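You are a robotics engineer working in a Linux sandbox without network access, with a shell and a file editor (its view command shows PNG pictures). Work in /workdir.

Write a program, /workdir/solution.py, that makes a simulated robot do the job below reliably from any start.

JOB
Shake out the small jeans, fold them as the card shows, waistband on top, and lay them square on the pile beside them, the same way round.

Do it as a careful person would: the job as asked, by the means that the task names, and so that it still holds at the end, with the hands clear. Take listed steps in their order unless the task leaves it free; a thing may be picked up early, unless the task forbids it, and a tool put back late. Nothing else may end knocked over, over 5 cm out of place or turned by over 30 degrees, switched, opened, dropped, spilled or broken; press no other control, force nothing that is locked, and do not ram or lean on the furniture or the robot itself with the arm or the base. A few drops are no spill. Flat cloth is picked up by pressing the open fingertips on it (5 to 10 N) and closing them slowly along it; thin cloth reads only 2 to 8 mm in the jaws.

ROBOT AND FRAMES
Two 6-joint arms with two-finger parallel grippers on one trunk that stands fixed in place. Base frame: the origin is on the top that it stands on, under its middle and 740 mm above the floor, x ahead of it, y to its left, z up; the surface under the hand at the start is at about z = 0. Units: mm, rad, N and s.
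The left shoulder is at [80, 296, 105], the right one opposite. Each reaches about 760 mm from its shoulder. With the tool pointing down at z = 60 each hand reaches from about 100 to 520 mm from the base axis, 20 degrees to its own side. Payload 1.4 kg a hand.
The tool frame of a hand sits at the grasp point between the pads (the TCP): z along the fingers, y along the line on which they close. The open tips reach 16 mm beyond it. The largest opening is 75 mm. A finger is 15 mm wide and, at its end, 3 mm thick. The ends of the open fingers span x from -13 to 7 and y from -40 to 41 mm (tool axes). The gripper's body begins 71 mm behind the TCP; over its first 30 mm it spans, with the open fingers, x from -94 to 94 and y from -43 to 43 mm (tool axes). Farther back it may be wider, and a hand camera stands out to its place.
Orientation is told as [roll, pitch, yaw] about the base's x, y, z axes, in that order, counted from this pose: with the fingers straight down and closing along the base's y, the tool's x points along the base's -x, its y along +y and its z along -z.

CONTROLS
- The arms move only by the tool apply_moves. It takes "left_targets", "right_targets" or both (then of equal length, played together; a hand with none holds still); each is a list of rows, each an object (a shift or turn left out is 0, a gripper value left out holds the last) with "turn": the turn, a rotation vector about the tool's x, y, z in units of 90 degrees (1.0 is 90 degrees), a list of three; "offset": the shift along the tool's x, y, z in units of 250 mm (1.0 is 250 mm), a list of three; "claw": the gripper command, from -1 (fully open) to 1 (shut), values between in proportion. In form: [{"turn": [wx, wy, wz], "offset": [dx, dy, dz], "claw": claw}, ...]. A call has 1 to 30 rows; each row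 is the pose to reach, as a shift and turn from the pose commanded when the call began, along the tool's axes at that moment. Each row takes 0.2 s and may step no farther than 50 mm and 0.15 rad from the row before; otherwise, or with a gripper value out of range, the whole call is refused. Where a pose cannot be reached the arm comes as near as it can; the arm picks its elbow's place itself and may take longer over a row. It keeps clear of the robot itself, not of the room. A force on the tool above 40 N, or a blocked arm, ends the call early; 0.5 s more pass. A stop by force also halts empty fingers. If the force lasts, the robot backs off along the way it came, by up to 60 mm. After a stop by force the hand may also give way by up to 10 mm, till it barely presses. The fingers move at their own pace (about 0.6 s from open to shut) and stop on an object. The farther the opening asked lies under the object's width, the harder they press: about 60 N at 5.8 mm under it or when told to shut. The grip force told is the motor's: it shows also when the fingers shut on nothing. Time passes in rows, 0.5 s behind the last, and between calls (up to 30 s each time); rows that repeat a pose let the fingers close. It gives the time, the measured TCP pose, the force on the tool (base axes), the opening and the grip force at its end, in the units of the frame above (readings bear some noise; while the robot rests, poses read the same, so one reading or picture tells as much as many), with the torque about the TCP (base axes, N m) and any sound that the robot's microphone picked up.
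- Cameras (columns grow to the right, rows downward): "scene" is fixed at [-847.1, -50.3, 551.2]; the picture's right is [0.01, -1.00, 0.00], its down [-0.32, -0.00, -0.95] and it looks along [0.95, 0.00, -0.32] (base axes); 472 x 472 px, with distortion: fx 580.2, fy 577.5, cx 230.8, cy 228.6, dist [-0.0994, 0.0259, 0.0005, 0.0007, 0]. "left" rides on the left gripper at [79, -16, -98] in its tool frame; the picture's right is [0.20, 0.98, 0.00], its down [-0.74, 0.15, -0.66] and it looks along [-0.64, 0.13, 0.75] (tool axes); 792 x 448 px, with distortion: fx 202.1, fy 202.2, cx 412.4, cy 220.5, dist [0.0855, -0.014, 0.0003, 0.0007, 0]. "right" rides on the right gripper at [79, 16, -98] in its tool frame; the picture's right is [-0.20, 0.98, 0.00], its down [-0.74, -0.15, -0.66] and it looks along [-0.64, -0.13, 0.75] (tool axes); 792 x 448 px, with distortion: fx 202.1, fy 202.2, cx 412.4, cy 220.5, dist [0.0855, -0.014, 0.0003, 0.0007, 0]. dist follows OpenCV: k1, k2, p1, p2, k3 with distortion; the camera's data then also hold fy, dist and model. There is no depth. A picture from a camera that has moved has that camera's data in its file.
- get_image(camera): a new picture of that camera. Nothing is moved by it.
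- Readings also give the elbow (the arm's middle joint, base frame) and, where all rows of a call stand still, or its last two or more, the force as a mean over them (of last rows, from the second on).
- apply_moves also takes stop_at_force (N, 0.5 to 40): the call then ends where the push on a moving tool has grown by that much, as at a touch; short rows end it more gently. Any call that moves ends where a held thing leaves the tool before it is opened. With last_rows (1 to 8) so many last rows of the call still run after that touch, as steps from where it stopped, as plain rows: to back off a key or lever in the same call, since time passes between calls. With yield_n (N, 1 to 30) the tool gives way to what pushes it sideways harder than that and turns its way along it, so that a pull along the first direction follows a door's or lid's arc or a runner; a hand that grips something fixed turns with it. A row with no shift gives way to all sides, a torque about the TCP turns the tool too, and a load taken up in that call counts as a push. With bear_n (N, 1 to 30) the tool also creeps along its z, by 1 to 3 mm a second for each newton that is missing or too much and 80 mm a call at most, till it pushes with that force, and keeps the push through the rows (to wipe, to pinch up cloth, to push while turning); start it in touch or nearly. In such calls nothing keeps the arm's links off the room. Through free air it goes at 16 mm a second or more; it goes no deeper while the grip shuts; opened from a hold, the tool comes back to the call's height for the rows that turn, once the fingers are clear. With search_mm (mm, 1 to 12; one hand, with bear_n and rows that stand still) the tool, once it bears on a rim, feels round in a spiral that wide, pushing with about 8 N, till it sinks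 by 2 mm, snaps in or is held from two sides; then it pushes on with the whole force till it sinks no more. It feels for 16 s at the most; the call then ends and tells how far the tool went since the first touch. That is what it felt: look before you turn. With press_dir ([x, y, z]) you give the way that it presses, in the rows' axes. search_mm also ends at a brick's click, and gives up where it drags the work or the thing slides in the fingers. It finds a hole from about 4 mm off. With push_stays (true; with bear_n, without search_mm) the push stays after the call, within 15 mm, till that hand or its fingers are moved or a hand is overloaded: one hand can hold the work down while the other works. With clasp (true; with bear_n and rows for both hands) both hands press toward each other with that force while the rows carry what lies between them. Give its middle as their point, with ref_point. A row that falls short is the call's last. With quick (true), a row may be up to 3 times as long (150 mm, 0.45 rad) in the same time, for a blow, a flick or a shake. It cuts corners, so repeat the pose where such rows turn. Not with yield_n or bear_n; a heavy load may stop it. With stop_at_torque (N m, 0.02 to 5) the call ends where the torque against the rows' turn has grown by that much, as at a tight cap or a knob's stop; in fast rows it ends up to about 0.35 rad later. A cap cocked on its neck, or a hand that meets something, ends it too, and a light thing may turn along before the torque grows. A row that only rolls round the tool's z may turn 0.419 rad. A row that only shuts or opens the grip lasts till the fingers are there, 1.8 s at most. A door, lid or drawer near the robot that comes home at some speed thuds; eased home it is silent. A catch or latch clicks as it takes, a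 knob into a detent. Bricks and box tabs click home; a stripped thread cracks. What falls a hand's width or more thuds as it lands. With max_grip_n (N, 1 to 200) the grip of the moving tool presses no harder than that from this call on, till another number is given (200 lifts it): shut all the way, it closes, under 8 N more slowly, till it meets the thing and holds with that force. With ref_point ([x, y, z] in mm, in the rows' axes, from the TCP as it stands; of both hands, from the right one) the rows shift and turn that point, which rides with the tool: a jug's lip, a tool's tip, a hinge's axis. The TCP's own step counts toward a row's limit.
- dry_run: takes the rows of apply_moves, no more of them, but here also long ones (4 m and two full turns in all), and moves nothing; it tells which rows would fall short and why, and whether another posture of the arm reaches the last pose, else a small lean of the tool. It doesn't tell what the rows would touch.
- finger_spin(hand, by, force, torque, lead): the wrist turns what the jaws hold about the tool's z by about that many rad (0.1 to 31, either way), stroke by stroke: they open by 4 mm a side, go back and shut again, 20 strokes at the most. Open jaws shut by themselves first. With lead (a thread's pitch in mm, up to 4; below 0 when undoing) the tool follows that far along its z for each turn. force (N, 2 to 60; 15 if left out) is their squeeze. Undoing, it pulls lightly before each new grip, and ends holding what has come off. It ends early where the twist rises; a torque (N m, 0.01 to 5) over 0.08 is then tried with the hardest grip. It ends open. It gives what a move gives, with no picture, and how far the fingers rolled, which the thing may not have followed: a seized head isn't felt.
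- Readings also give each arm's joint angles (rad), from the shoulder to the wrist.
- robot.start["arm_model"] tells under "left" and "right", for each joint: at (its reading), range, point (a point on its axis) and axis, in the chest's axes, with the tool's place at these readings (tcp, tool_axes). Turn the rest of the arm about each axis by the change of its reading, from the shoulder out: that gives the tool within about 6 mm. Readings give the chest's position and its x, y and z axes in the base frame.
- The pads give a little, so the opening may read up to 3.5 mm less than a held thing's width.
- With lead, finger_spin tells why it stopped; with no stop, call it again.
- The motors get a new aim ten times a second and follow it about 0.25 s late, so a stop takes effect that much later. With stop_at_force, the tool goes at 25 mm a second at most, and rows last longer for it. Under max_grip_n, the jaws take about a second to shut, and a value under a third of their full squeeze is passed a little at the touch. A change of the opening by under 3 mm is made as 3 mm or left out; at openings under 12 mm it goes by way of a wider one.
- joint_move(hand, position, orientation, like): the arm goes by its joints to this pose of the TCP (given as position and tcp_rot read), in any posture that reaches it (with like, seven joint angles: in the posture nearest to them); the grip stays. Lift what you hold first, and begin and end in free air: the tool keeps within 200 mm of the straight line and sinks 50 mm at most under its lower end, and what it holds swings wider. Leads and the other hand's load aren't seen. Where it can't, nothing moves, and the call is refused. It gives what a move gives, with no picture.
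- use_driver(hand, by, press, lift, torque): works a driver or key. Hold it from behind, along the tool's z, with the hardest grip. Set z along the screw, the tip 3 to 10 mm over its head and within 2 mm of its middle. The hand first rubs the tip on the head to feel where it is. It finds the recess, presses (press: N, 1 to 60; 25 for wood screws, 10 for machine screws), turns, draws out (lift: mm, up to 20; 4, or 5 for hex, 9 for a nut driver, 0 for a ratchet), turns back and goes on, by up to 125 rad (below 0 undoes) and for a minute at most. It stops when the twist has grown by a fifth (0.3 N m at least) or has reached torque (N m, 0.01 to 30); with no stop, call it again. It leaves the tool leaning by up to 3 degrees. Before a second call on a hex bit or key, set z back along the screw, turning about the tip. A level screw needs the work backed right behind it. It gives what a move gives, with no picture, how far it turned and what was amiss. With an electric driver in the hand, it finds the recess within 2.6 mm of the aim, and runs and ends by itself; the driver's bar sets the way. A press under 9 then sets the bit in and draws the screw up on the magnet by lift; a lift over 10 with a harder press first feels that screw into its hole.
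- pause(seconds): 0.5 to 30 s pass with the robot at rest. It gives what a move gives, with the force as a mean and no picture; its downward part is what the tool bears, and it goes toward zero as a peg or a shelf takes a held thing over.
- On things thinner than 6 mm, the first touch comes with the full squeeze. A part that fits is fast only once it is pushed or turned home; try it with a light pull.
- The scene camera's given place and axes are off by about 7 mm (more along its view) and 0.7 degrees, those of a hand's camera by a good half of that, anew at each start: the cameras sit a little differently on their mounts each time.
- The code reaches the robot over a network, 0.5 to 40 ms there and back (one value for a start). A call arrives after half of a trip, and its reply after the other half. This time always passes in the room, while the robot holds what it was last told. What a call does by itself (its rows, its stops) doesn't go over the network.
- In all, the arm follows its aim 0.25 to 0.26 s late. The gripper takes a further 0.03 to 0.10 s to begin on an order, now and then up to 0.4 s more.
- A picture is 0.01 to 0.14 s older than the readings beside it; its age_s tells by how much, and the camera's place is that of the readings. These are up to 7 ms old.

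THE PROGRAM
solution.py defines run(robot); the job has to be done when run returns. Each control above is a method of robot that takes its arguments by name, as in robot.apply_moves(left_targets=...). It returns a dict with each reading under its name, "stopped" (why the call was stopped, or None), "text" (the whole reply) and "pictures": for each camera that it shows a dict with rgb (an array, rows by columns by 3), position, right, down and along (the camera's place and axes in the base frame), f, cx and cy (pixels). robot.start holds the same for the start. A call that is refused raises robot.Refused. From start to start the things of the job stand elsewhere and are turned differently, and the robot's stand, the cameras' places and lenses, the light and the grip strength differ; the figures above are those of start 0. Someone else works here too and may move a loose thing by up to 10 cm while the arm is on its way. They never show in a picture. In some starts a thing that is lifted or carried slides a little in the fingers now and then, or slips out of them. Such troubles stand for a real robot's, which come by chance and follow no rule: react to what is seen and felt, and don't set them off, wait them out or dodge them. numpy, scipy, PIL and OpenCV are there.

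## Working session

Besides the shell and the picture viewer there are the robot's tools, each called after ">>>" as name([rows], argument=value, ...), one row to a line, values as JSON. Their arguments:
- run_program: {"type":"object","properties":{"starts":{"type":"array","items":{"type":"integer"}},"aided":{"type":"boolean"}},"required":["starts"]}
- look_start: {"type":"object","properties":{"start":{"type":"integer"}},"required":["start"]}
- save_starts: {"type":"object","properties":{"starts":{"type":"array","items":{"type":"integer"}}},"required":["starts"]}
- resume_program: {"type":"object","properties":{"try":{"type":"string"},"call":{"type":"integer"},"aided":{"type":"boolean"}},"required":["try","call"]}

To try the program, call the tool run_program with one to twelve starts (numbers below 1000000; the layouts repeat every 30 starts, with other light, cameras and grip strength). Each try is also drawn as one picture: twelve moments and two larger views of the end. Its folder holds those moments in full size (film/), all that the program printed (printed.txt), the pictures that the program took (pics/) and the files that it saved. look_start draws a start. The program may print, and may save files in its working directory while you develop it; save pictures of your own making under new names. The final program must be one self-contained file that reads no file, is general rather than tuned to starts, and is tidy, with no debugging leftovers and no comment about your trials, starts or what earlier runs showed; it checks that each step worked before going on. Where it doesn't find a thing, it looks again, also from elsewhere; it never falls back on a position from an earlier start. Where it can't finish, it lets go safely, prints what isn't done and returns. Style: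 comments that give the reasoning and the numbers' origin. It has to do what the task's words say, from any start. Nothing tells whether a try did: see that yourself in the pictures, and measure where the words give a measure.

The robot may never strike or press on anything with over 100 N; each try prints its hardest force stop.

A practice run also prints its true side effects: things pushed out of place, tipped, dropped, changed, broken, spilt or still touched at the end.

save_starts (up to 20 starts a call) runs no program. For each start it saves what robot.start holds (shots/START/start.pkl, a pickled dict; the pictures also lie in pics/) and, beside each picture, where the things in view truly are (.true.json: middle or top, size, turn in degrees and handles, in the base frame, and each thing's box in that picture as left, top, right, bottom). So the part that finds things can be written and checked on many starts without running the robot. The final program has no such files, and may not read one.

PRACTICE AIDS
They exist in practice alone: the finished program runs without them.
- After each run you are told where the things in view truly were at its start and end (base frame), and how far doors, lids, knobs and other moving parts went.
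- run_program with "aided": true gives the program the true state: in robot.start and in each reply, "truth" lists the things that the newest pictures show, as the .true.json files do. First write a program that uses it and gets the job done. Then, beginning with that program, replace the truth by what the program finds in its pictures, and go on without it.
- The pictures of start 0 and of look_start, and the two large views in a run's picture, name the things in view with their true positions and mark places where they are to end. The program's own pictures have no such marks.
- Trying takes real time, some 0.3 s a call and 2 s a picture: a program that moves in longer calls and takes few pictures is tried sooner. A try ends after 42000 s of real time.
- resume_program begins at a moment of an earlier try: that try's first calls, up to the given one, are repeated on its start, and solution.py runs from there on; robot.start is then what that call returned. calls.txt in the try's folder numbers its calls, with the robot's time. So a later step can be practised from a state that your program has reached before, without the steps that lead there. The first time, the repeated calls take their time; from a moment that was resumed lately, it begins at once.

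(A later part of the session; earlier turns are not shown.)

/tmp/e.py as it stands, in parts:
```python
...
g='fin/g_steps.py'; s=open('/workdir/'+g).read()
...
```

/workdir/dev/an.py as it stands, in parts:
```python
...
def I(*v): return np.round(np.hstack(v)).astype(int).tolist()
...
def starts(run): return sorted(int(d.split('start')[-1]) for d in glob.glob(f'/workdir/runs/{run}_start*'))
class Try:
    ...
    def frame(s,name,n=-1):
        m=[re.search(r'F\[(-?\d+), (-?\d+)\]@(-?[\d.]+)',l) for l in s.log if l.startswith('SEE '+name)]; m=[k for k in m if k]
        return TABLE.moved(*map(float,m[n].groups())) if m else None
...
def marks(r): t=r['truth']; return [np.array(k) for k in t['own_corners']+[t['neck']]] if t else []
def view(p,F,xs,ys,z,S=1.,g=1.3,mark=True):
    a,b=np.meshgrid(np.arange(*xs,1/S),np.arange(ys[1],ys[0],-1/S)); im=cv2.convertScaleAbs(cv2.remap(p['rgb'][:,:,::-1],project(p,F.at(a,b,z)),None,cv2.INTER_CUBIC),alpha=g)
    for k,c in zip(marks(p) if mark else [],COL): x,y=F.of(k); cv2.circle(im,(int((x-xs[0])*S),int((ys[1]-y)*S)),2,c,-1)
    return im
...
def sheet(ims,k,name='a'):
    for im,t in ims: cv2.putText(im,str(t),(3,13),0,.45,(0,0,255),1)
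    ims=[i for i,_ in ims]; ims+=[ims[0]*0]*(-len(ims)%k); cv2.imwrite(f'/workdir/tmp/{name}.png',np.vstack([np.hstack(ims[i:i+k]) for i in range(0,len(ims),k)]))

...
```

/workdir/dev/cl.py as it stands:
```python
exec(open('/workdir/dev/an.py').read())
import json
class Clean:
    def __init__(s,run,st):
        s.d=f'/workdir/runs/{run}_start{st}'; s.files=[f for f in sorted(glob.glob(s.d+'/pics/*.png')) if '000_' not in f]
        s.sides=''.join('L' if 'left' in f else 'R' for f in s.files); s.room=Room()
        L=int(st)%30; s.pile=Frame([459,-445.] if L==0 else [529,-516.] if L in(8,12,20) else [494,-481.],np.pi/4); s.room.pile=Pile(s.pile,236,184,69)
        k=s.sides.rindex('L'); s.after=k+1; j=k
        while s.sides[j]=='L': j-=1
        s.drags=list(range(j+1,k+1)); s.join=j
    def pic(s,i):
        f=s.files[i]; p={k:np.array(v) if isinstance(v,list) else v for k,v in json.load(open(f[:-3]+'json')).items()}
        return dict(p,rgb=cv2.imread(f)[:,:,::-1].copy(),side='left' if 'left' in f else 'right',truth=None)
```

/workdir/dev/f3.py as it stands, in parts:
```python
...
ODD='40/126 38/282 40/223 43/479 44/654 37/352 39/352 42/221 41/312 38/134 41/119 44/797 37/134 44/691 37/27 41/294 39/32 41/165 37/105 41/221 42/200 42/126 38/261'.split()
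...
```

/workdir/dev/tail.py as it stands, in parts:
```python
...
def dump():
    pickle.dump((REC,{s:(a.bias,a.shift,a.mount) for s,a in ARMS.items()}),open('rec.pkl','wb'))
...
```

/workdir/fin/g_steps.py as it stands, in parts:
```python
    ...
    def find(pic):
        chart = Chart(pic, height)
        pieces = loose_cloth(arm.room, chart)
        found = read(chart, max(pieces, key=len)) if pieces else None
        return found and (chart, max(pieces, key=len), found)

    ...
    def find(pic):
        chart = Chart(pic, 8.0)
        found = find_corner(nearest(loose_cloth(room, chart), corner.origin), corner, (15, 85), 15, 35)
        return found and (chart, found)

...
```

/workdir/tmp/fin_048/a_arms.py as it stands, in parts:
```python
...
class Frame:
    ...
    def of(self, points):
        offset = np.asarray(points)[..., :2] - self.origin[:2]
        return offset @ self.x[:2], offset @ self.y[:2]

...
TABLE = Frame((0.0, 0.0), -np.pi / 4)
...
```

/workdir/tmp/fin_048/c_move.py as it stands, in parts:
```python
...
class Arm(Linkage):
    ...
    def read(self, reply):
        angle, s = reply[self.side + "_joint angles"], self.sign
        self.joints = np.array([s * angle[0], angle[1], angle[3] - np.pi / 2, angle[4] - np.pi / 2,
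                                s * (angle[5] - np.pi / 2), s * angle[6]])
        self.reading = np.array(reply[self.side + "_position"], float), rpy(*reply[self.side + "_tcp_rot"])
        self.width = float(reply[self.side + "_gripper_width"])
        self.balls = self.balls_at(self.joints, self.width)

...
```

View /workdir/runs/048_start1500/film.png

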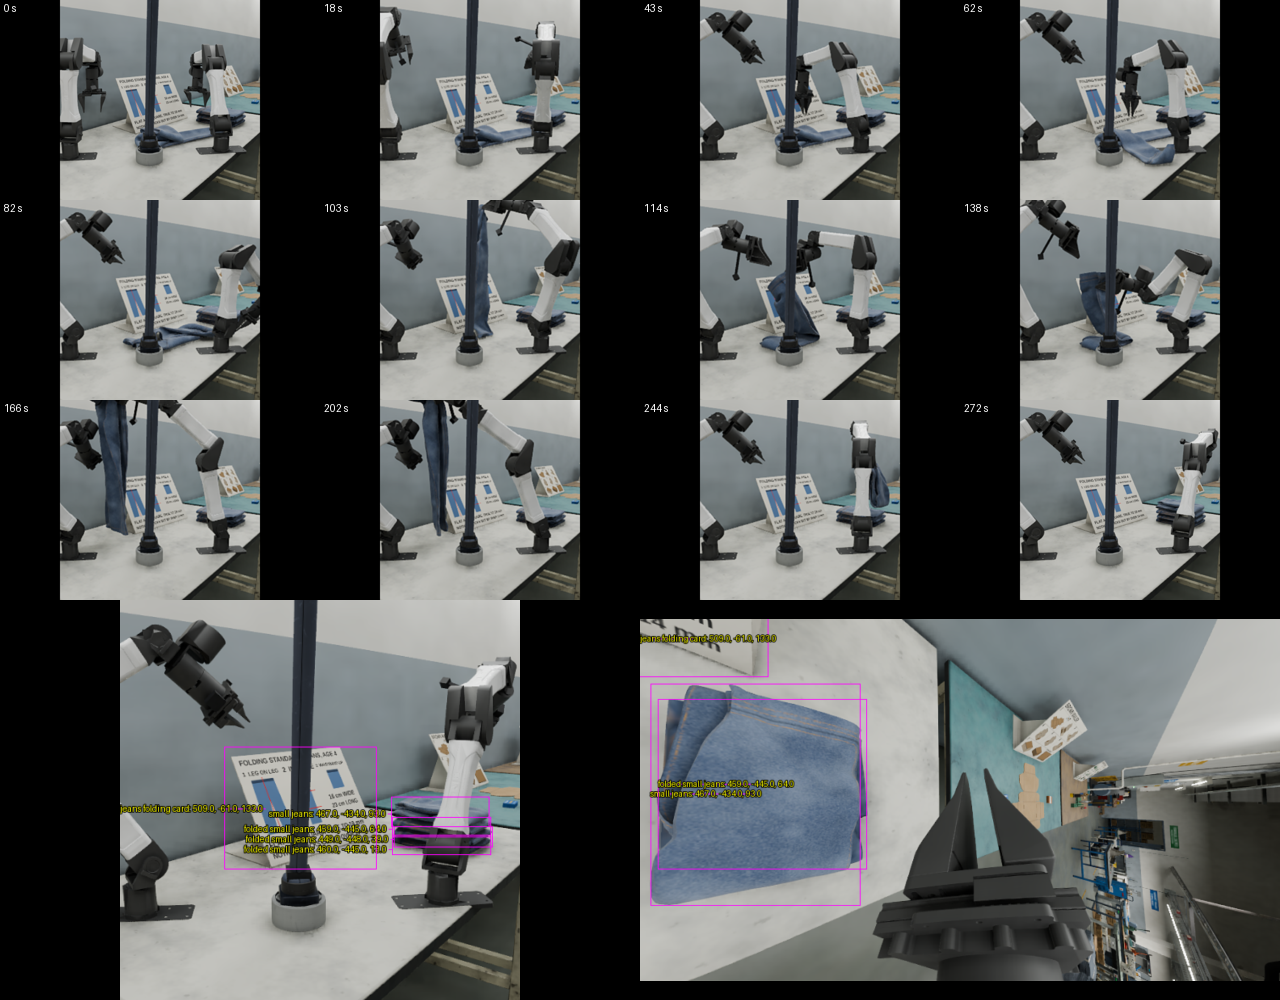

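```bash
cd /workdir; cat dev/e2.py dev/g1.py dev/g8.py dev/x19.py dev/tail.py
```

```text
# clean run: join pictures and all drags
exec(open('/workdir/dev/cl.py').read())
ims=[]
for a in sys.argv[1:]:
    T=Clean(*a.split('/')); row=[]
    R=lambda i:cv2.resize(cv2.convertScaleAbs(cv2.imread(T.files[i])[::-1,::-1][140:400,240:500],alpha=1.3),(224,224))
    row.append((view(T.pic(T.join-3),TABLE,(250,620),(-200,170),9,.605),a)); row.append((R(T.join),'over'))
    for n in (0,1,-1): row.append((view(T.pic(T.drags[min(n,len(T.drags)-1)]),TABLE,(50,500),(-60,390),6,.497),'drag %d'%n))
    row.append((view(T.pic(T.after+1),TABLE,(230,560),(-20,310),20,.678),'fold')); row.append((cv2.resize(cv2.imread(T.files[T.after+2])[::-1,::-1][:,150:598],(224,224)),'pinch'))
    ims+=[(cv2.resize(i,(224,224)),t) for i,t in row]
sheet(ims,7,'b')
# all spreads and join views of some tries
exec(open('/workdir/dev/an.py').read())
rows=[]; W=170
for n in sys.argv[1:]:
    T=Try(*n.split('/')); ims=[]
    for r in T.rec:
        if r['tag']=='spread' and r['side']=='left': ims.append(cv2.resize(view(T.pic(r),Frame(r['tip'],TABLE.angle),(-330,70),(0,400),12,W/400),(W,W)))
        if r['tag']=='join_corners' and r['side']=='right': ims.append(cv2.resize(cv2.convertScaleAbs(cv2.imread(r['file'])[::-1,::-1][188:448,270:530],alpha=1.4),(W,W)))
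    ims=(ims+[ims[0]*0]*10)[:10]; rows.append((np.hstack(ims),n))
sheet(rows,1)
import sys; A=sys.argv[1:]; sys.argv=sys.argv[:1]
exec(open('/workdir/dev/f3.py').read())
ODD=ODD[:16]+['46/797']
def corner_in(p,F,z,cast):
    a,b=np.meshgrid(np.arange(-50,40,1.),np.arange(-60,5,1.),indexing='ij'); rgb,_=sampled(p,F.at(a,b,z))
    blue=np.log((rgb[...,2]+8)/(rgb[...,0]+8))-cast; light=rgb.sum(-1)/np.percentile(rgb.sum(-1),90)
    m=ndimage.binary_opening(ndimage.binary_closing((blue>.14)&(light>.2),iterations=2),iterations=2); P=np.c_[a[m],b[m]]
    c=outermost(P,np.array([-.707,-.707]),2); s=P[abs(P[:,0]-c[0]-20)<3,1].min(initial=0); s2=P[abs(P[:,0]-c[0]-45)<3,1].min(initial=0)
    return np.r_[c,s,s2]
X=[];Nn=[]
for run in A:
  for st in starts(run):
    T=Try(run,st); n=f'{run[1:]}/{st}'; h=T.find('hoist+f',-1,'left'); j=T.find('join_corners+f',-1,'left'); s=T.find('join_corners+shut',-2,'right'); e=T.find('lay_on_pile.look_at_jeans',0)
    if h is None or not h['truth'] or n in ODD or e is None: continue
    cast=Chart(T.pic(T.rec[1]),0.).cast; k=marks(j); d=(k[3]-k[2])@j['turn']; k=marks(h); d=(d+(k[3]-k[2])@h['turn'])/2
    tip=s['tip']-s['turn'][:,1]*s['width']/2; F=Frame(tip,bearing(s['turn'][:,1])+np.pi/2)
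    W=[float(re.search(r'@\S+ (\S+?)[ )]',l)[1]) if '@' in l else 250 for l in T.log if l.startswith('SEE find_legs')]
    dr=T.find('draw_out',-1,'left'); L=T.frame('find_legs'); m=marks(dr); hg=T.find('draw_out+hang',-1,'scene'); me=marks(e)
    X.append(np.r_[corner_in(T.pic(s),F,tip[2]+2,cast),d[0],d[2],min(W),len(W),L.of(m[1])[1]-L.of(m[0])[1],((marks(hg)[4]-hg['tip'])@hg['turn'])[2],np.subtract(L.of(me[3]),L.of(me[2]))]); Nn.append(n)
X=np.array(X); print('cx cy s20 s45 dx dz minW drags B-A curl ex ey'); print(X.mean(0)); print(X.std(0))
o=np.argsort(X[:,0])
for i in o: print('%8s'%Nn[i],I(X[i]))



wrap(Arm,'squeeze',lambda r,a,w:(log('SQ',a.side,w,a.width),snap('sq','left','right') if a.side=='right' else None)[3:] or None)
def after_run(): log('END',REC[-1]['truth'])
_inspect=inspect
def inspect(a):
    try: _inspect(a)
    except Trouble as t: print(t)
wrap(G,'side_seam',lambda r,room,pic,g,*h:log('OFF' if h else 'SEAM',show(r),I(g.of(r.origin))))


# ================================================================== development only
import os, sys, time, pickle, traceback
T0=time.time(); LOG=open('log.txt','w'); REC=[]; ARMS={}; STATE={'t':0,'cpu':time.process_time()}
START=int(os.getcwd().split('start')[-1].split('_')[0]); N=START//30%12
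def log(*a): print(*a,file=LOG,flush=True)
STEPS='survey peel take_corner spread fold_over join_corners halve hoist grip_flat draw_out fold_waist_back lay_on_pile smooth_down slide inspect after_run give_up run'.split()
def where():
    f=sys._getframe(1); names=[]
    while f:
        names.append(f.f_code.co_name); f=f.f_back
    k=min(names.index(s) for s in STEPS if s in names)
    sub=[n for n in names[:k] if n in('shake','stroke','let_go','touch_down','pinch','look_at_jeans','look_at_pile','sighted','look_for')]
    return names[k]+('.'+sub[-1 if 'look' in sub[0] else 0] if sub else '')
def I(*v): return np.round(np.hstack(v)).astype(int).tolist()
def uvz(p,F=TABLE): p=np.r_[p,0][:3]; return I(*F.of(p),p[2])
def show(v):
    if isinstance(v,Frame): return 'F%s@%.0f'%(uvz(v.origin)[:2],np.degrees(v.angle-TABLE.angle))
    if isinstance(v,np.ndarray): return str(uvz(v)) if v.shape==(3,) else 'pts%d'%(len(v)*4)
    if isinstance(v,tuple): return '('+' '.join(map(show,v))+')'
    return '%.3g'%v if isinstance(v,(float,int,np.number)) else str(v) if v is None else type(v).__name__
def dump():
    pickle.dump((REC,{s:(a.bias,a.shift,a.mount) for s,a in ARMS.items()}),open('rec.pkl','wb'))
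class Spy:
    def __init__(s,robot): s.r=robot; s.start=robot.start; s.Refused=robot.Refused
    def apply_moves(s,**k):
        cpu=time.process_time()-STATE['cpu']; r=s.r.apply_moves(**k); STATE.update(last=r,cpu=time.process_time(),used=cpu); return r
    def get_image(s,camera,extra=''):
        r=s.r.get_image(camera=camera); T=r.get('truth') or []; t=([t for t in T if t['name']=='small jeans'] or [None])[0]; R=ARMS['right']; tag=where()+extra
        REC.append(dict(r['pictures'][camera],rgb=None,side=camera,joints=ARMS[camera].joints if camera in ARMS else None,tag=tag,truth=t,pile=[k for k in T if k['name'].startswith('folded')],tip=R.tip,width=R.width,turn=R.pose_at(R.joints)[1]))
        log('PIC',len(REC)-1,tag,camera,'tip',uvz(R.tip),'w',R.width,*([[uvz(k) for k in t['own_corners']+[t['neck']]],'top',t['top_z']] if t else [])); dump()
        return r
def snap(extra,*cams):
    for c in cams or ('left',): ARMS['right'].robot.get_image(c,'+'+extra)
def wrap(owner,name,after):
    f=owner[name] if isinstance(owner,dict) else getattr(owner,name)
    def g(*a,**k):
        r=f(*a,**k); v=after(r,*a,**k); return r if v is None else v[0]
    owner.__setitem__(name,g) if isinstance(owner,dict) else setattr(owner,name,g)
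G=globals()
wrap(Arm,'__init__',lambda r,a,*_:ARMS.__setitem__(a.side,a))
_send=Arm.send
def send(a,rows,quick):
    try: return _send(a,rows,quick)
    finally:
        L=STATE['last']; log('  move',where(),a.side[0],len(rows),'t',L['t'],'cpu %.1f'%STATE['used'],'wall',round(time.time()-T0),'tip',uvz(a.tip),'err',I(np.array(uvz(a.tip))-uvz(a.tip_at(rows[-1,:6]))),'F',I(L[a.side+'_force']),'w',a.width,L['stopped'] or '',*[l for l in L['text'].split('\n') if 'reach' in l or 'sound' in l or 'heard' in l])
Arm.send=send
def planned(way,arm,knots,start=None):
    q=np.array([l[-1] for l in way]); R=arm.pose_at(q)[1]
    log('  plan',where(),'gap',I(arm.room.clearance(arm,np.vstack(way),12.).min()),'tip',I(length(arm.tip_at(q)-[k.tip for k in knots])),'turn',['/'.join(map(str,I(np.degrees(np.arccos(np.clip((r*k.turn).sum(0),-1,1)))))) for r,k in zip(R,knots)])
wrap(G,'plan',planned)
for n in 'find_card find_pile pile_top heap_axes find_corner opening_angle changed free_corner find_legs lane_in outermost find_band'.split()+G.get('MORE',[]):
    if n in G: wrap(G,n,lambda r,*a,n=n,**k:log('SEE',n,show(r)))
wrap(G,'calibrate',lambda r,a,*_:log('CAL',a.side,r is not None,np.degrees(a.bias).round(1),a.shift.round(1)))
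wrap(G,'stroke',lambda r,a,q,w,f:(log('HELD',where(),a.width),snap('shut','right'))[2:] or None)
wrap(G,'shake',lambda r,a:snap('hang','left','scene'))
wrap(Arm,'follow',lambda r,a,*_,**k:snap('f') if a.side=='right' else None)
wrap(G,'let_go',lambda r,*a:snap('free'))
_run=run
def run(robot):
    try:
        _run(Spy(robot))
        if 'after_run' in G: after_run()
    except Exception:
        log(traceback.format_exc()); print('crash',traceback.format_exc().split('\n')[-2])
    dump()
```

```bash
cd /workdir; cat > dev/h1.py <<'E'
# clean run: spread, pin pictures (last two), all drags
exec(open('/workdir/dev/cl.py').read())
rows=[]; W=160
for st in sys.argv[2:] or starts(sys.argv[1]):
    T=Clean(sys.argv[1],st); s=T.sides[:T.join].rindex('L')
    R=lambda i:cv2.resize(cv2.convertScaleAbs(cv2.imread(T.files[i])[::-1,::-1][168:448,250:530],alpha=1.4),(W,W))
    row=[view(T.pic(s),TABLE,(180,580),(-200,200),9,W/400),R(s+3),R(s+4),R(T.join)]
    row+=[view(T.pic(i),TABLE,(50,500),(-60,390),6,W/450) for i in T.drags]
    row=[cv2.resize(i,(W,W)) for i in row]; row=(row+[row[0]*0]*10)[:10]; rows.append((np.hstack(row),st))
sheet(rows,1)
E
python3 dev/h1.py 048
```

```text
(no output)
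```

View /workdir/tmp/a.png

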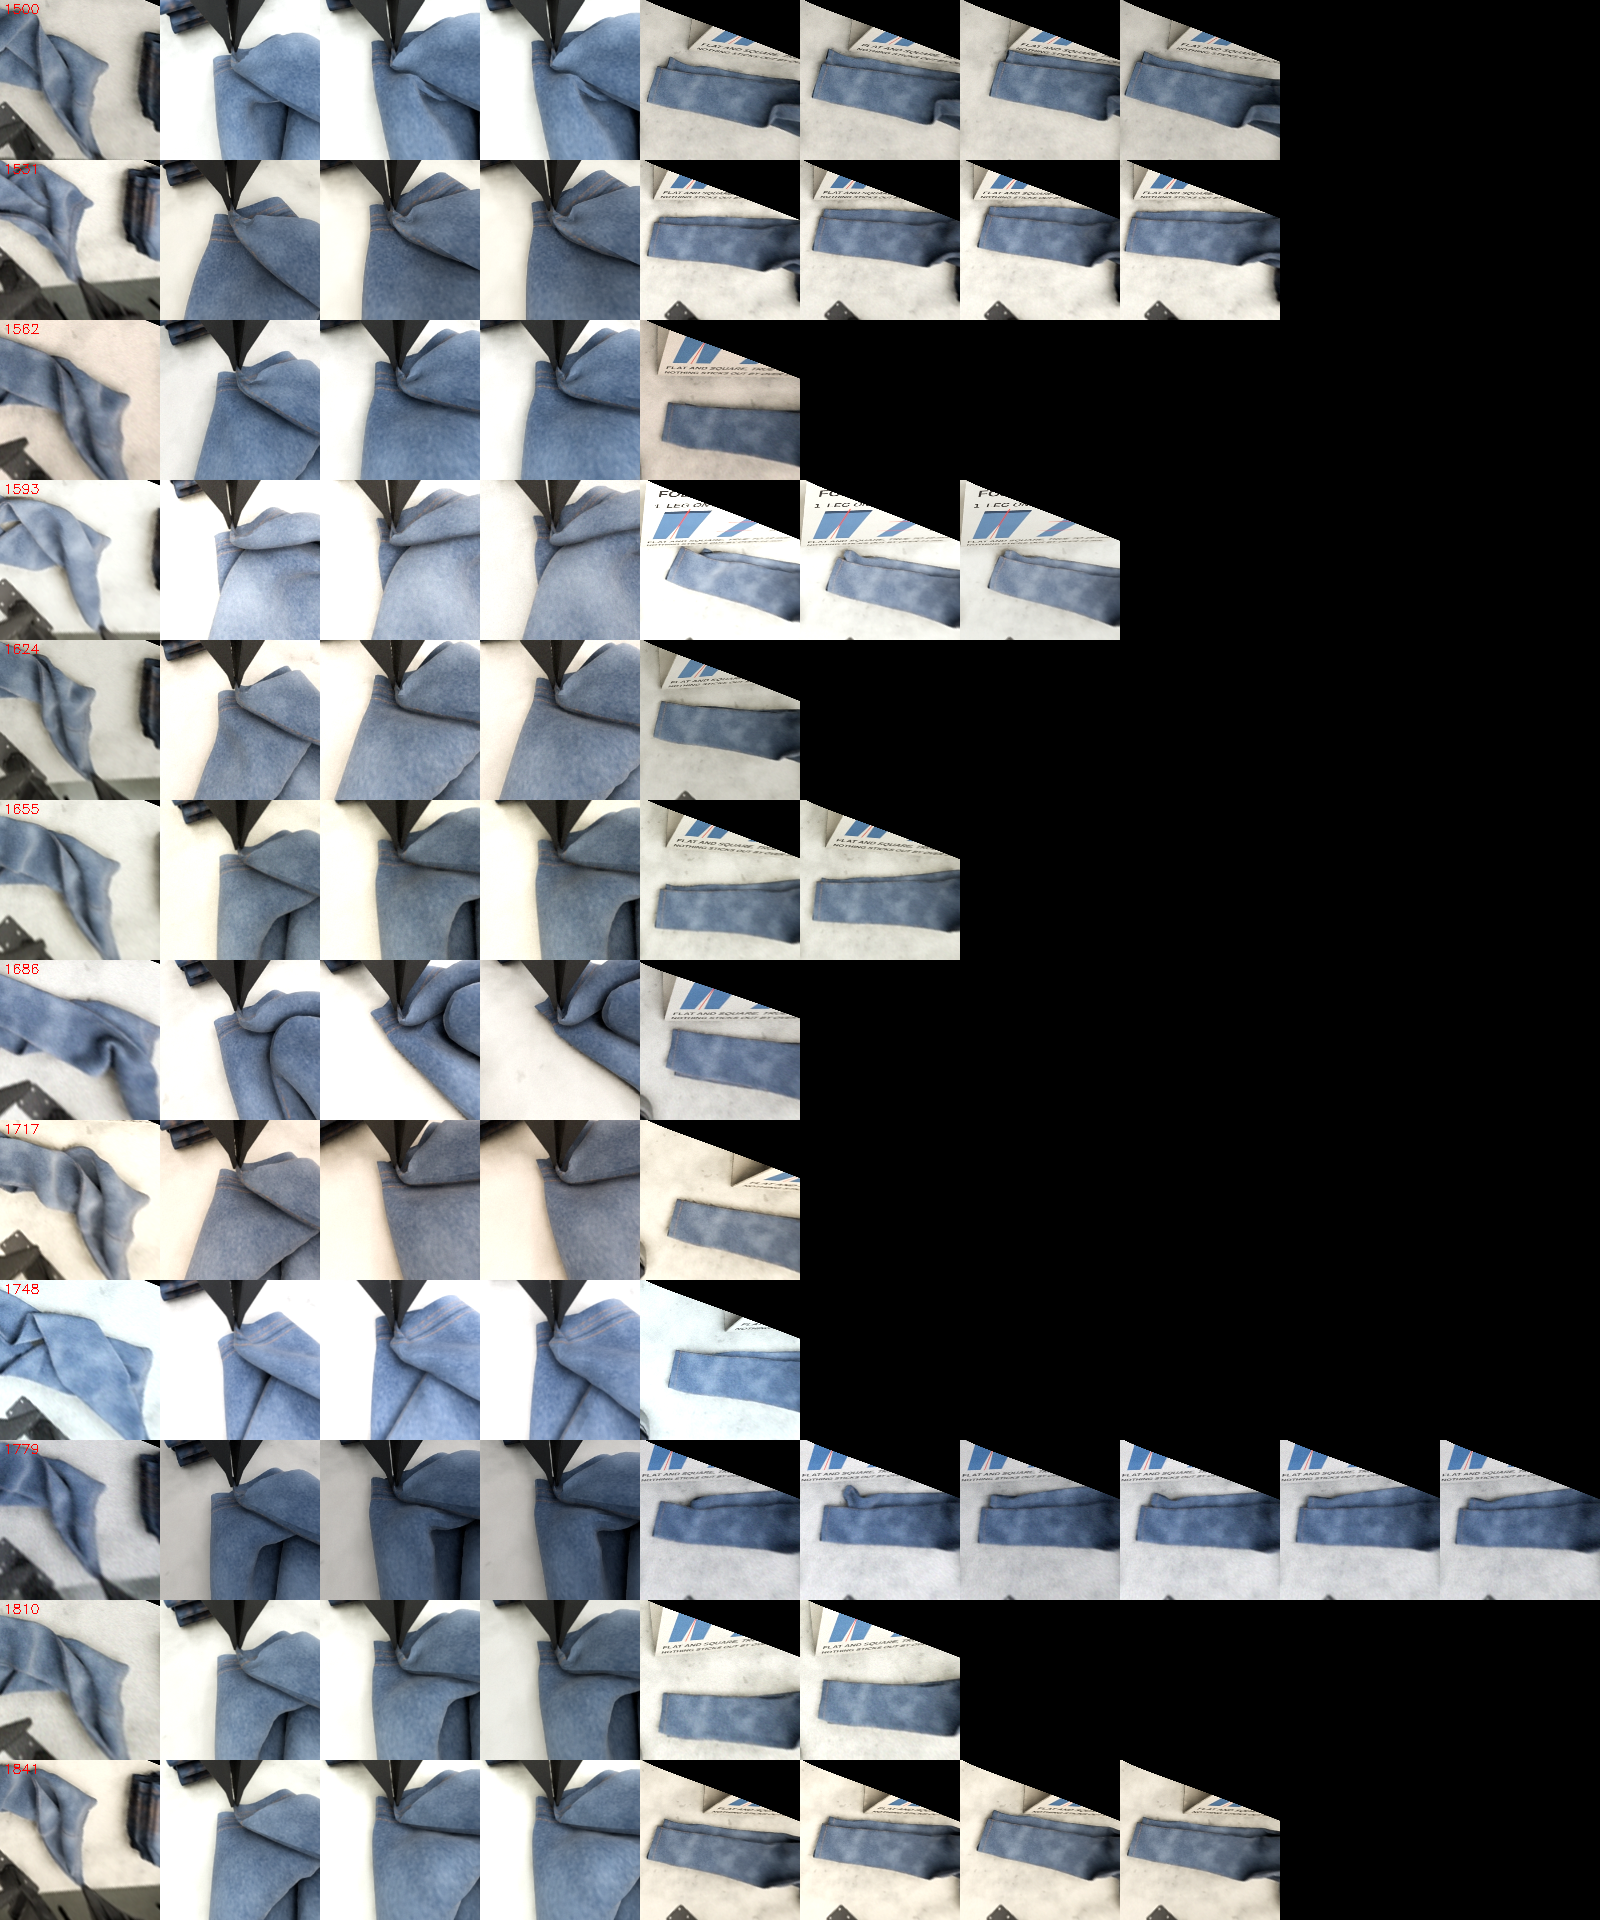

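```bash
cd /workdir; cat fin/d_cam.py; sed -n 60,190p fin/a_arms.py; head -c 900 dev/f3.py
```

```text
# ------------------------------------------------------------------ seeing
# What the hand hides of the right camera's picture with the jaws at PEEK (pixels); the left one is its mirror image.
HAND_OUTLINE = np.array([(390, 196), (430, 180), (508, 280), (526, 330), (562, 328), (562, 448), (284, 448),
                         (284, 360), (330, 328), (334, 293)])


def axes_of(pic):
    return np.array([pic["right"], pic["down"], pic["along"]], float)


def pixels(pic, sights):
    """Where directions in the camera's axes fall in its picture; those behind or far beside it fall outside."""
    depth = sights[..., 2]
    x, y = sights[..., 0] / np.maximum(depth, 1e-6), sights[..., 1] / np.maximum(depth, 1e-6)
    k1, k2, p1, p2, k3 = pic["dist"]
    r2 = x * x + y * y
    g = 1 + r2 * (k1 + r2 * (k2 + r2 * k3))
    u = pic["f"] * (x * g + 2 * p1 * x * y + p2 * (r2 + 2 * x * x)) + pic["cx"]
    v = pic["fy"] * (y * g + p1 * (r2 + 2 * y * y) + 2 * p2 * x * y) + pic["cy"]
    return np.where(((depth < 1) | (r2 > 4.4))[..., None], -1e4, np.stack([u, v], -1))      # the lens model ends at 4.4


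def unhidden(side, shape):
    """Where a hand's picture shows the room."""
    free = np.zeros(shape[:2], np.uint8)
    free[2:-2, 2:-2] = 1
    return cv2.fillPoly(free, [HAND_OUTLINE * [-1, 1] + [825, 0] if side == "left" else HAND_OUTLINE], 0)


def sampled(pic, points):
    """The colours that a picture shows at a grid of places, and which of them it sees."""
    rgb = cv2.GaussianBlur(pic["rgb"].astype(np.float32), (0, 0), 0.6)
    uv = pixels(pic, (points - pic["position"]) @ axes_of(pic).T).astype(np.float32)
    seen = cv2.remap(unhidden(pic["side"], rgb.shape), uv, None, cv2.INTER_NEAREST) > 0
    return cv2.remap(rgb, uv, None, cv2.INTER_LINEAR), seen


class Chart:
    """A picture redrawn as seen from straight above; what lies at the given height comes out true to place."""
    CELL = 2.0
    POINTS = TABLE.at(*np.meshgrid(np.arange(-200, 1000, CELL), np.arange(-280, 500, CELL), indexing="ij"))

    def __init__(self, pic, height):
        self.height, self.eye = height, pic["position"]
        self.rgb, self.seen = sampled(pic, self.POINTS + height * UP)
        self.seen &= length((self.POINTS - pic["position"])[..., :2]) < 2.0 * pic["position"][2]    # not too slanting
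        # Blue against red, counted from the light table's, doesn't change with shade or colour cast.
        blue, light = np.log((self.rgb[..., 2] + 8) / (self.rgb[..., 0] + 8)), self.rgb.sum(-1)
        if not self.seen.any():
            raise Trouble("the camera doesn't show the table")
        self.cast = pic.get("cast") or np.median(blue[self.seen & (light >= np.percentile(light[self.seen], 70))])
        self.blue = blue - self.cast
        self.light = light / (np.percentile(light[self.seen], 80) + 1)
        # Denim has 0.3 to 0.6; closing bridges its yellow stitches.
        self.denim = ndimage.binary_closing(self.seen & (ndimage.gaussian_filter(self.blue, 0.7) > 0.14), iterations=2)


def viewpoint(arm, points, avoid=()):
    """A posture from which the hand's camera sees all these points, from as near and as steeply as it can."""
    lens = arm.robot.start["pictures"][arm.side]
    free = ndimage.distance_transform_edt(unhidden(arm.side, lens["rgb"].shape))

    def merit(q):
        place, axes = arm.camera_on(*arm.pose_at(q))
        sight = points - place[:, None]
        far, uv = length(sight), pixels(lens, sight @ np.swapaxes(axes, 1, 2))
        margin = ndimage.map_coordinates(free, [uv[..., 1], uv[..., 0]], order=0)
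        balls, radii = arm.balls_at(q)
        balls = balls[:, None, 16:] - place[:, None, None]
        along = np.clip((balls * sight[:, :, None]).sum(-1) / far[..., None] ** 2, 0, 1)
        hidden = (length(balls - along[..., None] * sight[:, :, None]) < radii[16:]).any(-1)
        sharp = (sight[..., 2] / far) ** 2 * 400 / np.maximum(far, 220)
        value = (np.clip(margin / 20, 0, 1) * ~hidden * (3 + sharp)).mean(-1) - 0.1 * abs(q - arm.aim).max(-1)
        for taken in avoid:
            value -= np.maximum(1 - length(place - taken) / 120, 0)
        return np.where(arm.room.clearance(arm, q, PEEK, 110.0) > 22, value, -9)

    rng = np.random.default_rng(0)
    q = rng.uniform([-1.0, -1.2, -1.0, -1.6, -1.2, -1.95], [1.0, 0.8, 1.0, -0.12, 1.2, 1.95], (2500, 6))
    q[:, 0] += bearing(points.mean(0) - arm.base)
    for spread in (0.3, 0.2, 0.1):
        best = q[np.argsort(-merit(q))[:12]]
        q = np.vstack([best, np.repeat(best, 50, 0) + rng.normal(0, spread, (600, 6))])
        q = np.clip(q, Q_LOW + 0.03, Q_HIGH - 0.03)
    return q[merit(q).argmax()]


def look_for(arm, points, find, name):
    """What find makes of a picture of these points. While it gives None, the hand looks again from elsewhere."""
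    places = []
    for _ in range(3):
        arm.go(viewpoint(arm, points, places))
        pic = arm.picture()
        found = find(pic)
        if found is not None:
            return found
        places.append(pic["position"])
        points = points + 0.3 * (points - points.mean(0))
    raise Trouble("%s was not found" % name)


# ------------------------------------------------------------------ calibration
# The hand lies degrees from where it is read, which is centimetres in a picture from 40 cm. The table's mottling
# must look the same from every posture; that gives the joints' hidden angles, and so the true camera and fingertips.
def corrected(arm, pic, bias, shift, mount):
    """A picture as told by the robot, with its camera where a further bias and shift and this mount put it."""
    p0, R0 = arm.reading_at(pic["joints"])
    p1, R1 = arm.pose_at(pic["joints"] + bias)
    off = arm.camera_on(p1 + shift + R1 @ mount[:3], R1)[0] - arm.camera_on(p0, R0)[0]
    right, down, along = axes_of(pic) @ (R1 @ rotmat(mount[3:]) @ R0.T).T
    return dict(pic, position=pic["position"] + off, right=right, down=down, along=along)


def mottling(chart):
    """The fine pattern of the bare table, and where it shows."""
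    light = np.log(chart.light + 0.03)
    bare = chart.seen & (ndimage.gaussian_filter(light, 1) > -0.4) & (abs(ndimage.gaussian_filter(chart.blue, 1.5)) < 0.07)
    bare = cv2.erode(bare.astype(np.float32), np.ones((9, 9)))
    fine, broad = (cv2.GaussianBlur(light * bare, (0, 0), s) / (cv2.GaussianBlur(bare, (0, 0), s) + 1e-4)
                   for s in (1.2, 4))
    spots = (fine - broad) * bare
    return np.clip(spots / (np.sqrt((spots ** 2).sum() / (bare.sum() + 1)) + 1e-6), -3, 3).astype(np.float32), bare


def same_spots(first, second, search, half=20):
    """Pairs of places where two mottlings show the same patch of table; search and half count cells."""
    (a, a_bare), (b, b_bare), pairs, wide = first, second, [], half + search
    for i in range(wide, a.shape[0] - wide, half):
        for j in range(wide, a.shape[1] - wide, half):
            patch = np.s_[i - half:i + half + 1, j - half:j + half + 1]
            if min(a_bare[patch].mean(), b_bare[patch].mean()) < 0.5:
                continue
            fit = cv2.matchTemplate(b[i - wide:i + wide + 1, j - wide:j + wide + 1], a[patch], cv2.TM_CCORR_NORMED)
            r, c = np.unravel_index(fit.argmax(), fit.shape)
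            if fit[r, c] > 0.35 and 0 < r < 2 * search and 0 < c < 2 * search:
                dr, dc = ((v[0] - v[2]) / (2 * (v[0] + v[2]) - 4 * v[1] - 1e-9)
                          for v in (fit[r - 1:r + 2, c], fit[r, c - 1:c + 2]))
                off = (r + dr - search) * TABLE.x + (c + dc - search) * TABLE.y
                pairs.append([Chart.POINTS[i, j], Chart.POINTS[i, j] + Chart.CELL * off])
    return np.reshape(pairs, (-1, 2, 3))


def calibrate(arm, pics, known=()):
    """Find an arm's bias from pictures taken before any was known; returns them corrected, or None.

    The first picture is the one from the start. Corrected pictures of the other hand tie the two arms together.
    """
    home = pics[0]["joints"]
    level = 4.0 if known else 1e-3
    # How large each unknown may be, by the robot's description: degrees at the wrist, millimetres elsewhere.
    spread = np.r_[1e-4, 0.008, 0.008, 0.05, 0.05, 0.05, level, level, 4.0, [2.0] * 3, [0.005] * 3]

    def model(x):
        # The fingertips are read nearly right where the arm starts, which ties the chart to the base.
        x = x * spread
        return x[:6], arm.pose_at(home)[0] - arm.pose_at(home + x[:6])[0] + x[6:9], x[9:]

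    def views(x):
        return [corrected(arm, pic, *model(x)) for pic in pics] + list(known)

    def on_table(pic, sights):
        d = sights @ axes_of(pic)
        return (pic["position"] - d * pic["position"][2] / d[:, 2:])[:, :2]

    def gaps(x):
        now = views(x)
        return np.concatenate([on_table(now[i], a) - on_table(now[j], b) for i, j, a, b in links])

    def misfit(x, scale):
        g = gaps(x) / scale
        size = length(g)[:, None] + 1e-9
        return np.r_[0.5 * (g / size * np.sqrt(np.log1p(size ** 2))).ravel(), x]      # false pairs count little

    x = np.zeros(len(spread))
    for search, scales in ((32, (12.0, 4.0)), (10, (2.5,)), (5, (1.5,))):
        now, links = views(x), []
        patterns = [mottling(Chart(pic, 0.0)) for pic in now]
        for i, j in ((i, j) for i in range(len(now)) for j in range(min(i, len(pics)))):
            pairs = same_spots(patterns[i], patterns[j], search)
            links.append((i, j, *((pairs[:, k] - now[n]["position"]) @ axes_of(now[n]).T for k, n in enumerate((i, j)))))
        if sum(len(link[2]) for link in links) < 25:
            return None
        for scale in scales:
            x = least_squares(misfit, x, args=(scale,), max_nfev=30).x
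    if np.median(length(gaps(x))) > 4.0:        # a good fit leaves about a cell
        return None
    now = views(x)
    arm.bias, arm.shift, arm.mount = model(x)
    arm.cast = np.median([Chart(pic, 0.0).cast for pic in now[1:4]])      # close views may show too little of the table
    return now[:len(pics)]



def bearing(v):
    return float(np.arctan2(v[1], v[0]))


class Frame:
    """Level axes with their origin on the table: x along a bearing, y to its left. Its methods take degrees."""

    def __init__(self, origin, angle):
        self.origin, self.angle = np.array([origin[0], origin[1], 0.0]), angle
        self.x, self.y, _ = turn_about(2, angle).T

    def at(self, x, y, z=0.0):
        return self.origin + np.stack(np.broadcast_arrays(x, y, z), -1) @ np.array([self.x, self.y, UP])

    def of(self, points):
        offset = np.asarray(points)[..., :2] - self.origin[:2]
        return offset @ self.x[:2], offset @ self.y[:2]

    def moved(self, x, y, turn=0.0):
        return Frame(self.at(x, y), self.angle + np.radians(turn))

    def area(self, xs, ys, z):
        """Nine points that span a level rectangle."""
        return self.at(*np.meshgrid(np.linspace(*xs, 3), np.linspace(*ys, 3)), z).reshape(-1, 3)

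    def closing(self, along, tilt=0.0):
        """The tool's turn when it closes along this bearing, the fingers tilted from straight down towards it."""
        return rpy(np.radians(tilt), 0.0, self.angle + np.radians(along - 90))

    def pointing(self, towards, rise, roll=0.0):
        """The tool's turn when it points along this bearing and rises from level; unrolled, its camera is below."""
        return rpy(0.0, -np.radians(90 + rise), self.angle + np.radians(towards)) @ turn_about(2, np.radians(roll))


# The robot is bolted on askew: the table runs 45 degrees to its right, and y points at the wall behind it.
TABLE = Frame((0.0, 0.0), -np.pi / 4)

# ------------------------------------------------------------------ the arms' geometry
# Lengths are read off robot.start["arm_model"]. Joint angles are counted here from the posture "upper arm
# upright, tool straight down", with the same signs for both arms: turn, shoulder, elbow, pitch, side, roll.
SHOULDER_OUT, SHOULDER_UP, UPPER_ARM, WRIST_DROP = 20.0, 105.0, 264.0, 74.0
FOREARM = np.array([245.0, 0.0, 60.0])
WRIST_TO_TCP = np.array([44.0, 0.0, 166.3])
TIP, FULL_OPEN = 16.0, 75.0         # the fingertips lie TIP beyond the TCP
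# The joints' ranges, less 0.06 rad, and less what would stretch the elbow or bring two wrist axes into line.
Q_LOW = np.array([-2.5, -1.47, -1.0, -3.04, -1.3, -2.0])
Q_HIGH = np.array([2.5, 2.0, 1.42, -0.09, 1.3, 2.0])


def wrist_angles(q):
    """The hand's pitch and its two other wrist angles."""
    return np.stack([q[..., 1] + q[..., 2] + q[..., 3], q[..., 4], q[..., 5]], -1)


class Linkage:
    """Where the parts of one arm are at given joint angles; all methods take arrays of postures."""

    def __init__(self, side):
        self.side, self.sign = side, 1.0 if side == "right" else -1.0
        self.base = np.array([60.0, -300.0 * self.sign, 0.0])
        # What the motors' readings miss, found by calibrate(): an angle for each joint, a shift of the
        # whole arm, and how the camera sits off its told place (three shifts, three turns).
        self.bias, self.shift, self.mount = np.zeros(6), np.zeros(3), np.zeros(6)

    def chain(self, q):
        """Shoulder, elbow, knuckle and wrist points, the wrist link's axes, and the tool's pose."""
        q = np.asarray(q, float) + self.bias
        Ra = turn_about(2, q[..., 0])
        shoulder = self.base + self.shift + Ra @ np.array([SHOULDER_OUT, 0, SHOULDER_UP])
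        elbow = shoulder + Ra @ turn_about(1, q[..., 1]) @ (UPPER_ARM * UP)
        knuckle = elbow + Ra @ turn_about(1, q[..., 1] + q[..., 2]) @ FOREARM
        Rw = Ra @ turn_about(1, q[..., 1] + q[..., 2] + q[..., 3])
        wrist = knuckle - Rw @ (WRIST_DROP * UP)
        R = Rw @ turn_about(0, -q[..., 4]) @ turn_about(2, -q[..., 5]) @ TOOL_DOWN
        return shoulder, elbow, knuckle, wrist, Rw, wrist + R @ WRIST_TO_TCP, R

    def pose_at(self, q):
        return self.chain(q)[5:]

    def reading_at(self, q):
        """The tool's pose as the robot itself reckons it."""
        p, R = self.pose_at(q - self.bias)
        return p - self.shift, R

    def tip_at(self, q):
        p, R = self.pose_at(q)
        return p + TIP * R[..., 2]

    def camera_on(self, p, R):
        """Place and axes (rows: right, down, along) of the hand's camera, from the mount's nominal figures."""
        s = self.sign
        axes = np.array([[-0.202 * s, 0.979, 0.0], [-0.738, -0.152 * s, -0.657], [-0.644, -0.133 * s, 0.754]])
        return p + R @ np.array([79.0, 16.0 * s, -98.0]), axes @ np.swapaxes(R, -1, -2)

    def reach(self, tip, wrist):
        """Joint angles that put the fingertips at a place, given the wrist angles."""
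        wrist = wrist + wrist_angles(self.bias)
        Rw = turn_about(1, wrist[..., 0])
        R = Rw @ turn_about(0, -wrist[..., 1]) @ turn_about(2, -wrist[..., 2]) @ TOOL_DOWN
        hand = R @ (WRIST_TO_TCP + TIP * UP) - Rw @ (WRIST_DROP * UP)
        t = tip - self.base - self.shift
        ahead = np.sqrt(np.maximum(t[..., 0] ** 2 + t[..., 1] ** 2 - hand[..., 1] ** 2, 1.0))
        turn = np.arctan2(t[..., 1], t[..., 0]) - np.arctan2(hand[..., 1], ahead)
        r, z = ahead - hand[..., 0] - SHOULDER_OUT, t[..., 2] - hand[..., 2] - SHOULDER_UP
        a, b, d = UPPER_ARM, length(FOREARM), np.hypot(r, z)
        shoulder = np.arctan2(r, z) - np.arccos(np.clip((a * a + d * d - b * b) / (2 * a * d), -1, 1))
        elbow = np.arctan2(FOREARM[2], FOREARM[0]) + np.arcsin(np.clip((a * a + b * b - d * d) / (2 * a * b), -1, 1))
        pitch = wrist[..., 0] - shoulder - elbow
        return np.stack([turn, shoulder, elbow, pitch, wrist[..., 1], wrist[..., 2]], -1) - self.bias

    def shifted(self, q, by):
        return np.clip(self.reach(self.tip_at(q) + by, wrist_angles(q)), Q_LOW, Q_HIGH)

    def balls_at(self, q, opening=FULL_OPEN):
        """The arm as balls (centres, radii): 0-3 fingers, 4-10 gripper, 11-12 camera, 13-15 wrist, then links."""
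        shoulder, elbow, knuckle, wrist, Rw, p, R = self.chain(q)
        h, s = opening / 2, self.sign
        hand = np.array([[-3, h + 2, 10, 6], [-3, -h - 2, 10, 6], [-10, h + 7, -25, 15], [-10, -h - 7, -25, 15],
                         [-18, h + 11, -62, 20], [-18, -h - 11, -62, 20], [-68, h + 11, -66, 17],
                         [-68, -h - 11, -66, 17], [-44, 30, -88, 34], [-44, -30, -88, 34], [-44, 0, -130, 33],
                         [88, 16 * s, -104, 22], [30, 10 * s, -115, 14]])
        heel = elbow + turn_about(2, q[..., 0]) @ turn_about(1, q[..., 1] + q[..., 2]) @ (FOREARM * UP)
        links = [wrist, wrist + Rw @ np.array([52.0, 0, 0]), knuckle]
        links += [knuckle + (heel - knuckle) * k for k in (0.25, 0.5, 0.75, 1.0)]
        links += [elbow + (shoulder - elbow) * k for k in (0.0, 0.25, 0.5, 0.75, 1.0)]
        links.append(np.broadcast_to(self.base + 40 * UP, shoulder.shape))
        centres = np.concatenate([p[..., None, :] + hand[:, :3] @ np.swapaxes(R, -1, -2), np.stack(links, -2)], -2)
        return centres, np.r_[hand[:, 3], 36, 40, 42, 32, 32, 34, 42, 48, 38, 33, 33, 44, 40]


exec(open('/workdir/dev/an.py').read())
ODD='40/126 38/282 40/223 43/479 44/654 37/352 39/352 42/221 41/312 38/134 41/119 44/797 37/134 44/691 37/27 41/294 39/32 41/165 37/105 41/221 42/200 42/126 38/261'.split()
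def all_spreads(runs='037 038 039 040 041 042 043 044'.split()):
  out=[]
  for run in runs:
    for st in starts(run):
      T=Try(run,st); idx=[i for i,r in enumerate(T.rec) if r['tag']=='spread' and r['side']=='left']
      for k,i in enumerate(idx):
        J=[r for r in T.rec[i:] if r['tag']=='join_corners' and r['side']=='right'][:3]; n=f'{run[1:]}/{st}'
        if len(J)==3: out.append(dict(T=T,name=n,odd=ODD.index(n) if n in ODD and k==0 else 99,L=T.rec[i],J=J,i=i))
  return sorted(out,key=lambda o:o['odd'])
if __name__=='__main__' and len(sys.argv)>1:
  j=int(sys.argv[1]); S=all_spreads()
  sheet([(cv2.resize(cv2.convertScaleAbs(cv2.imread(o['J'][j]['file'])[::-1,::-1][
```

```bash
cd /workdir; cat > dev/h2.py <<'E'
import sys; A=sys.argv[1:]; sys.argv=sys.argv[:1]
exec(open('/workdir/dev/f3.py').read())
X=[];Nn=[]
for run in A:
  for st in starts(run):
    T=Try(run,st); n=f'{run[1:]}/{st}'; h=T.find('hoist+f',-1,'left'); j=T.find('join_corners+f',-1,'left')
    dr=T.find('draw_out',0,'left'); L=T.frame('find_legs',0); hg=T.find('draw_out+hang',0,'scene')
    if h is None or not h['truth'] or dr is None or L is None or not hg['truth']: continue
    k=marks(h); dh=(k[3]-k[2])@h['turn']; g=marks(hg); dg=(g[3]-g[2])@hg['turn']; gB=(g[2]-hg['tip'])@hg['turn']; gN=(g[4]-hg['tip'])@hg['turn']
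    W=[float(re.search(r'@\S+ (\S+?)[ )]',l)[1]) if '@' in l else 250 for l in T.log if l.startswith('SEE find_legs')]
    m=marks(dr); off=np.subtract(L.of(m[0]),L.of(m[1]))
    X.append(np.r_[off,min(W),dh,dg,gB,gN,np.degrees(T.arms['left'].bias[3:]),np.degrees(T.arms['right'].bias[3:])]); Nn.append(n)
X=np.array(X); names='offx offy minW hx hy hz gx gy gz Bx By Bz Nx Ny Nz Lp Ls Lr Rp Rs Rr'.split(); print(names)
pickle.dump((X,Nn,names),open('/workdir/tmp/h2.pkl','wb'))
ok=np.array([n not in ODD[:16] for n in Nn])&(abs(X[:,1])<50)&(abs(X[:,0])<30); Y=X[ok]; print(len(Y)); print(Y.mean(0)); print(Y.std(0))
C=np.corrcoef(Y.T)
for t in (1,2,6,8): print(names[t],' '.join('%s %.2f'%(a,b) for a,b in zip(names,C[t])))
for i in np.argsort(X[:,1]):
    if Nn[i][:2] in('46','47'): print('%8s'%Nn[i],I(X[i]))
E
python3 dev/h2.py 039 040 041 042 043 044 046 047
```

```text
['offx', 'offy', 'minW', 'hx', 'hy', 'hz', 'gx', 'gy', 'gz', 'Bx', 'By', 'Bz', 'Nx', 'Ny', 'Nz', 'Lp', 'Ls', 'Lr', 'Rp', 'Rs', 'Rr']
32
[-22.7  -4.3 124.3   2.4   2.3   3.9   6.8  11.8   5.8 -68.7  14.3 -27.7 -25.6  67.5  35.8  -0.4   0.5   0.3   1.3  -0.1   0. ]
[ 5.6 17.5  7.2  4.2  0.8  9.2  8.2  6.1 10.9  5.2  4.7  8.3  9.8 24.6 19.3  2.5  0.9  2.3  2.2  1.7  2.1]
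offy offx 0.14 offy 1.00 minW -0.07 hx 0.15 hy 0.16 hz -0.02 gx -0.08 gy -0.03 gz -0.06 Bx -0.26 By 0.08 Bz -0.04 Nx -0.03 Ny -0.28 Nz 0.22 Lp -0.41 Ls 0.10 Lr -0.10 Rp -0.50 Rs -0.18 Rr 0.00
minW offx 0.01 offy -0.07 minW 1.00 hx -0.11 hy -0.19 hz -0.24 gx -0.04 gy -0.10 gz -0.17 Bx 0.28 By 0.09 Bz 0.37 Nx 0.06 Ny 0.07 Nz 0.14 Lp -0.05 Ls -0.29 Lr -0.04 Rp 0.28 Rs -0.16 Rr -0.05
gx offx -0.03 offy -0.08 minW -0.04 hx 0.58 hy 0.48 hz 0.26 gx 1.00 gy 0.55 gz 0.73 Bx -0.32 By -0.29 Bz -0.20 Nx -0.27 Ny -0.10 Nz 0.36 Lp -0.06 Ls 0.20 Lr -0.13 Rp -0.14 Rs -0.03 Rr -0.38
gz offx 0.02 offy -0.06 minW -0.17 hx 0.37 hy 0.48 hz 0.63 gx 0.73 gy 0.56 gz 1.00 Bx -0.04 By -0.54 Bz -0.48 Nx -0.14 Ny -0.41 Nz 0.41 Lp -0.00 Ls 0.27 Lr 0.13 Rp -0.20 Rs -0.05 Rr -0.32
  46/221 [-31, -56, 154, -8, 2, -10, -7, 7, -13, -68, 10, -30, -25, 87, -9, -5, 2, -1, -2, 1, -3]
  46/134 [-93, -43, 136, -1, 3, -2, -1, 13, -2, -69, 7, -31, -35, 90, -3, 0, 1, 1, 0, 0, 1]
  46/126 [-58, -38, 122, 10, 3, 12, 9, 13, 13, -66, 14, -23, -22, 78, 27, 3, 2, 4, 1, 0, -2]
  47/134 [-51, -36, 130, 4, 4, -3, 9, 5, -2, -74, 17, -26, -36, 83, 31, 0, 1, 1, 0, 0, 1]
  47/797 [-87, -26, 122, 3, 4, 14, 5, 14, 11, -69, 10, -27, -24, 89, 6, 2, 0, 3, 0, 1, 3]
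   47/48 [-25, -25, 125, 0, 2, 15, 8, 20, 13, -69, 12, -23, -17, 85, 28, 3, 0, -1, 4, -1, 0]
 47/1403 [-25, -24, 134, 11, 3, 1, 27, 14, 25, -72, 16, -24, -34, 55, 58, 2, 1, -1, 2, -3, 0]
  46/797 [-38, -23, 133, 6, 2, 3, 4, 7, -3, -72, 12, -24, -20, 89, -13, 2, 0, 3, 1, 1, 3]
  47/119 [-64, -19, 121, 1, 3, 22, 8, 19, 19, -77, 7, -35, -28, 72, 24, 0, 1, -3, -1, 1, -2]
 47/1475 [-32, -16, 135, -1, 3, -6, 13, 20, 5, -72, 12, -27, -40, 76, 28, -2, 0, 3, 4, 4, 0]
 46/1206 [-20, -8, 120, 5, 1, 17, 8, 17, 15, -67, 15, -25, -15, 79, 31, 3, 2, 4, 1, 0, -2]
  47/287 [-45, -3, 112, 1, 1, -18, -2, 3, -14, -56, 9, -27, -30, 54, 48, 2, 0, 4, 0, 1, 3]
   47/86 [-30, -3, 117, 7, 2, 3, 14, 13, 7, -67, 13, -29, -26, 64, 42, -2, 0, 3, 3, 2, -2]
 46/1020 [-27, -2, 126, 6, 2, 3, 8, 12, 1, -61, 11, -15, -15, 78, 37, -1, 0, -3, -2, -2, 1]
 46/1330 [-47, 5, 116, 6, 2, -8, 18, 18, 9, -68, 15, -21, -29, 67, 52, 0, -1, 6, 3, -1, 3]
 46/1299 [-37, 10, 116, 4, 3, -1, 10, 9, 6, -66, 12, -21, -28, 63, 51, -3, 0, 2, 0, 0, 3]
  46/119 [-8, 12, 128, 0, 2, 16, 13, 24, -2, -83, 16, -29, -28, 83, 29, -1, 1, -3, 0, 1, -2]
  47/294 [-14, 12, 137, 4, 2, 7, 7, 12, 8, -68, 16, -22, -27, 60, 54, 0, 1, 0, -1, -1, 1]
 46/1361 [-27, 16, 119, 7, 4, -1, 12, 7, 7, -67, 11, -35, -20, 54, 47, -5, 2, -1, -3, 0, -4]
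  47/221 [-37, 22, 124, 10, 3, -3, 9, 8, 2, -64, 9, -36, -20, 57, 47, -5, 2, -1, -2, 0, -3]
  46/691 [-43, 24, 133, 6, 2, -2, 4, 7, -2, -60, 5, -23, -24, 57, 46, -7, 1, -1, 2, 1, -2]
  46/352 [-19, 26, 120, 2, 2, 23, 3, 10, 15, -65, 16, -25, -15, 65, 48, 0, 1, 2, -1, -3, 3]
  47/165 [-65, 36, 130, 2, 4, 2, 0, 9, 2, -73, 17, -31, -48, 76, 34, -2, -1, 1, 3, -2, 2]
 47/1444 [-26, 44, 132, 7, 3, -3, 4, 11, 2, -70, 11, -27, -33, 42, 68, -4, 0, -1, 1, 0, -1]
```

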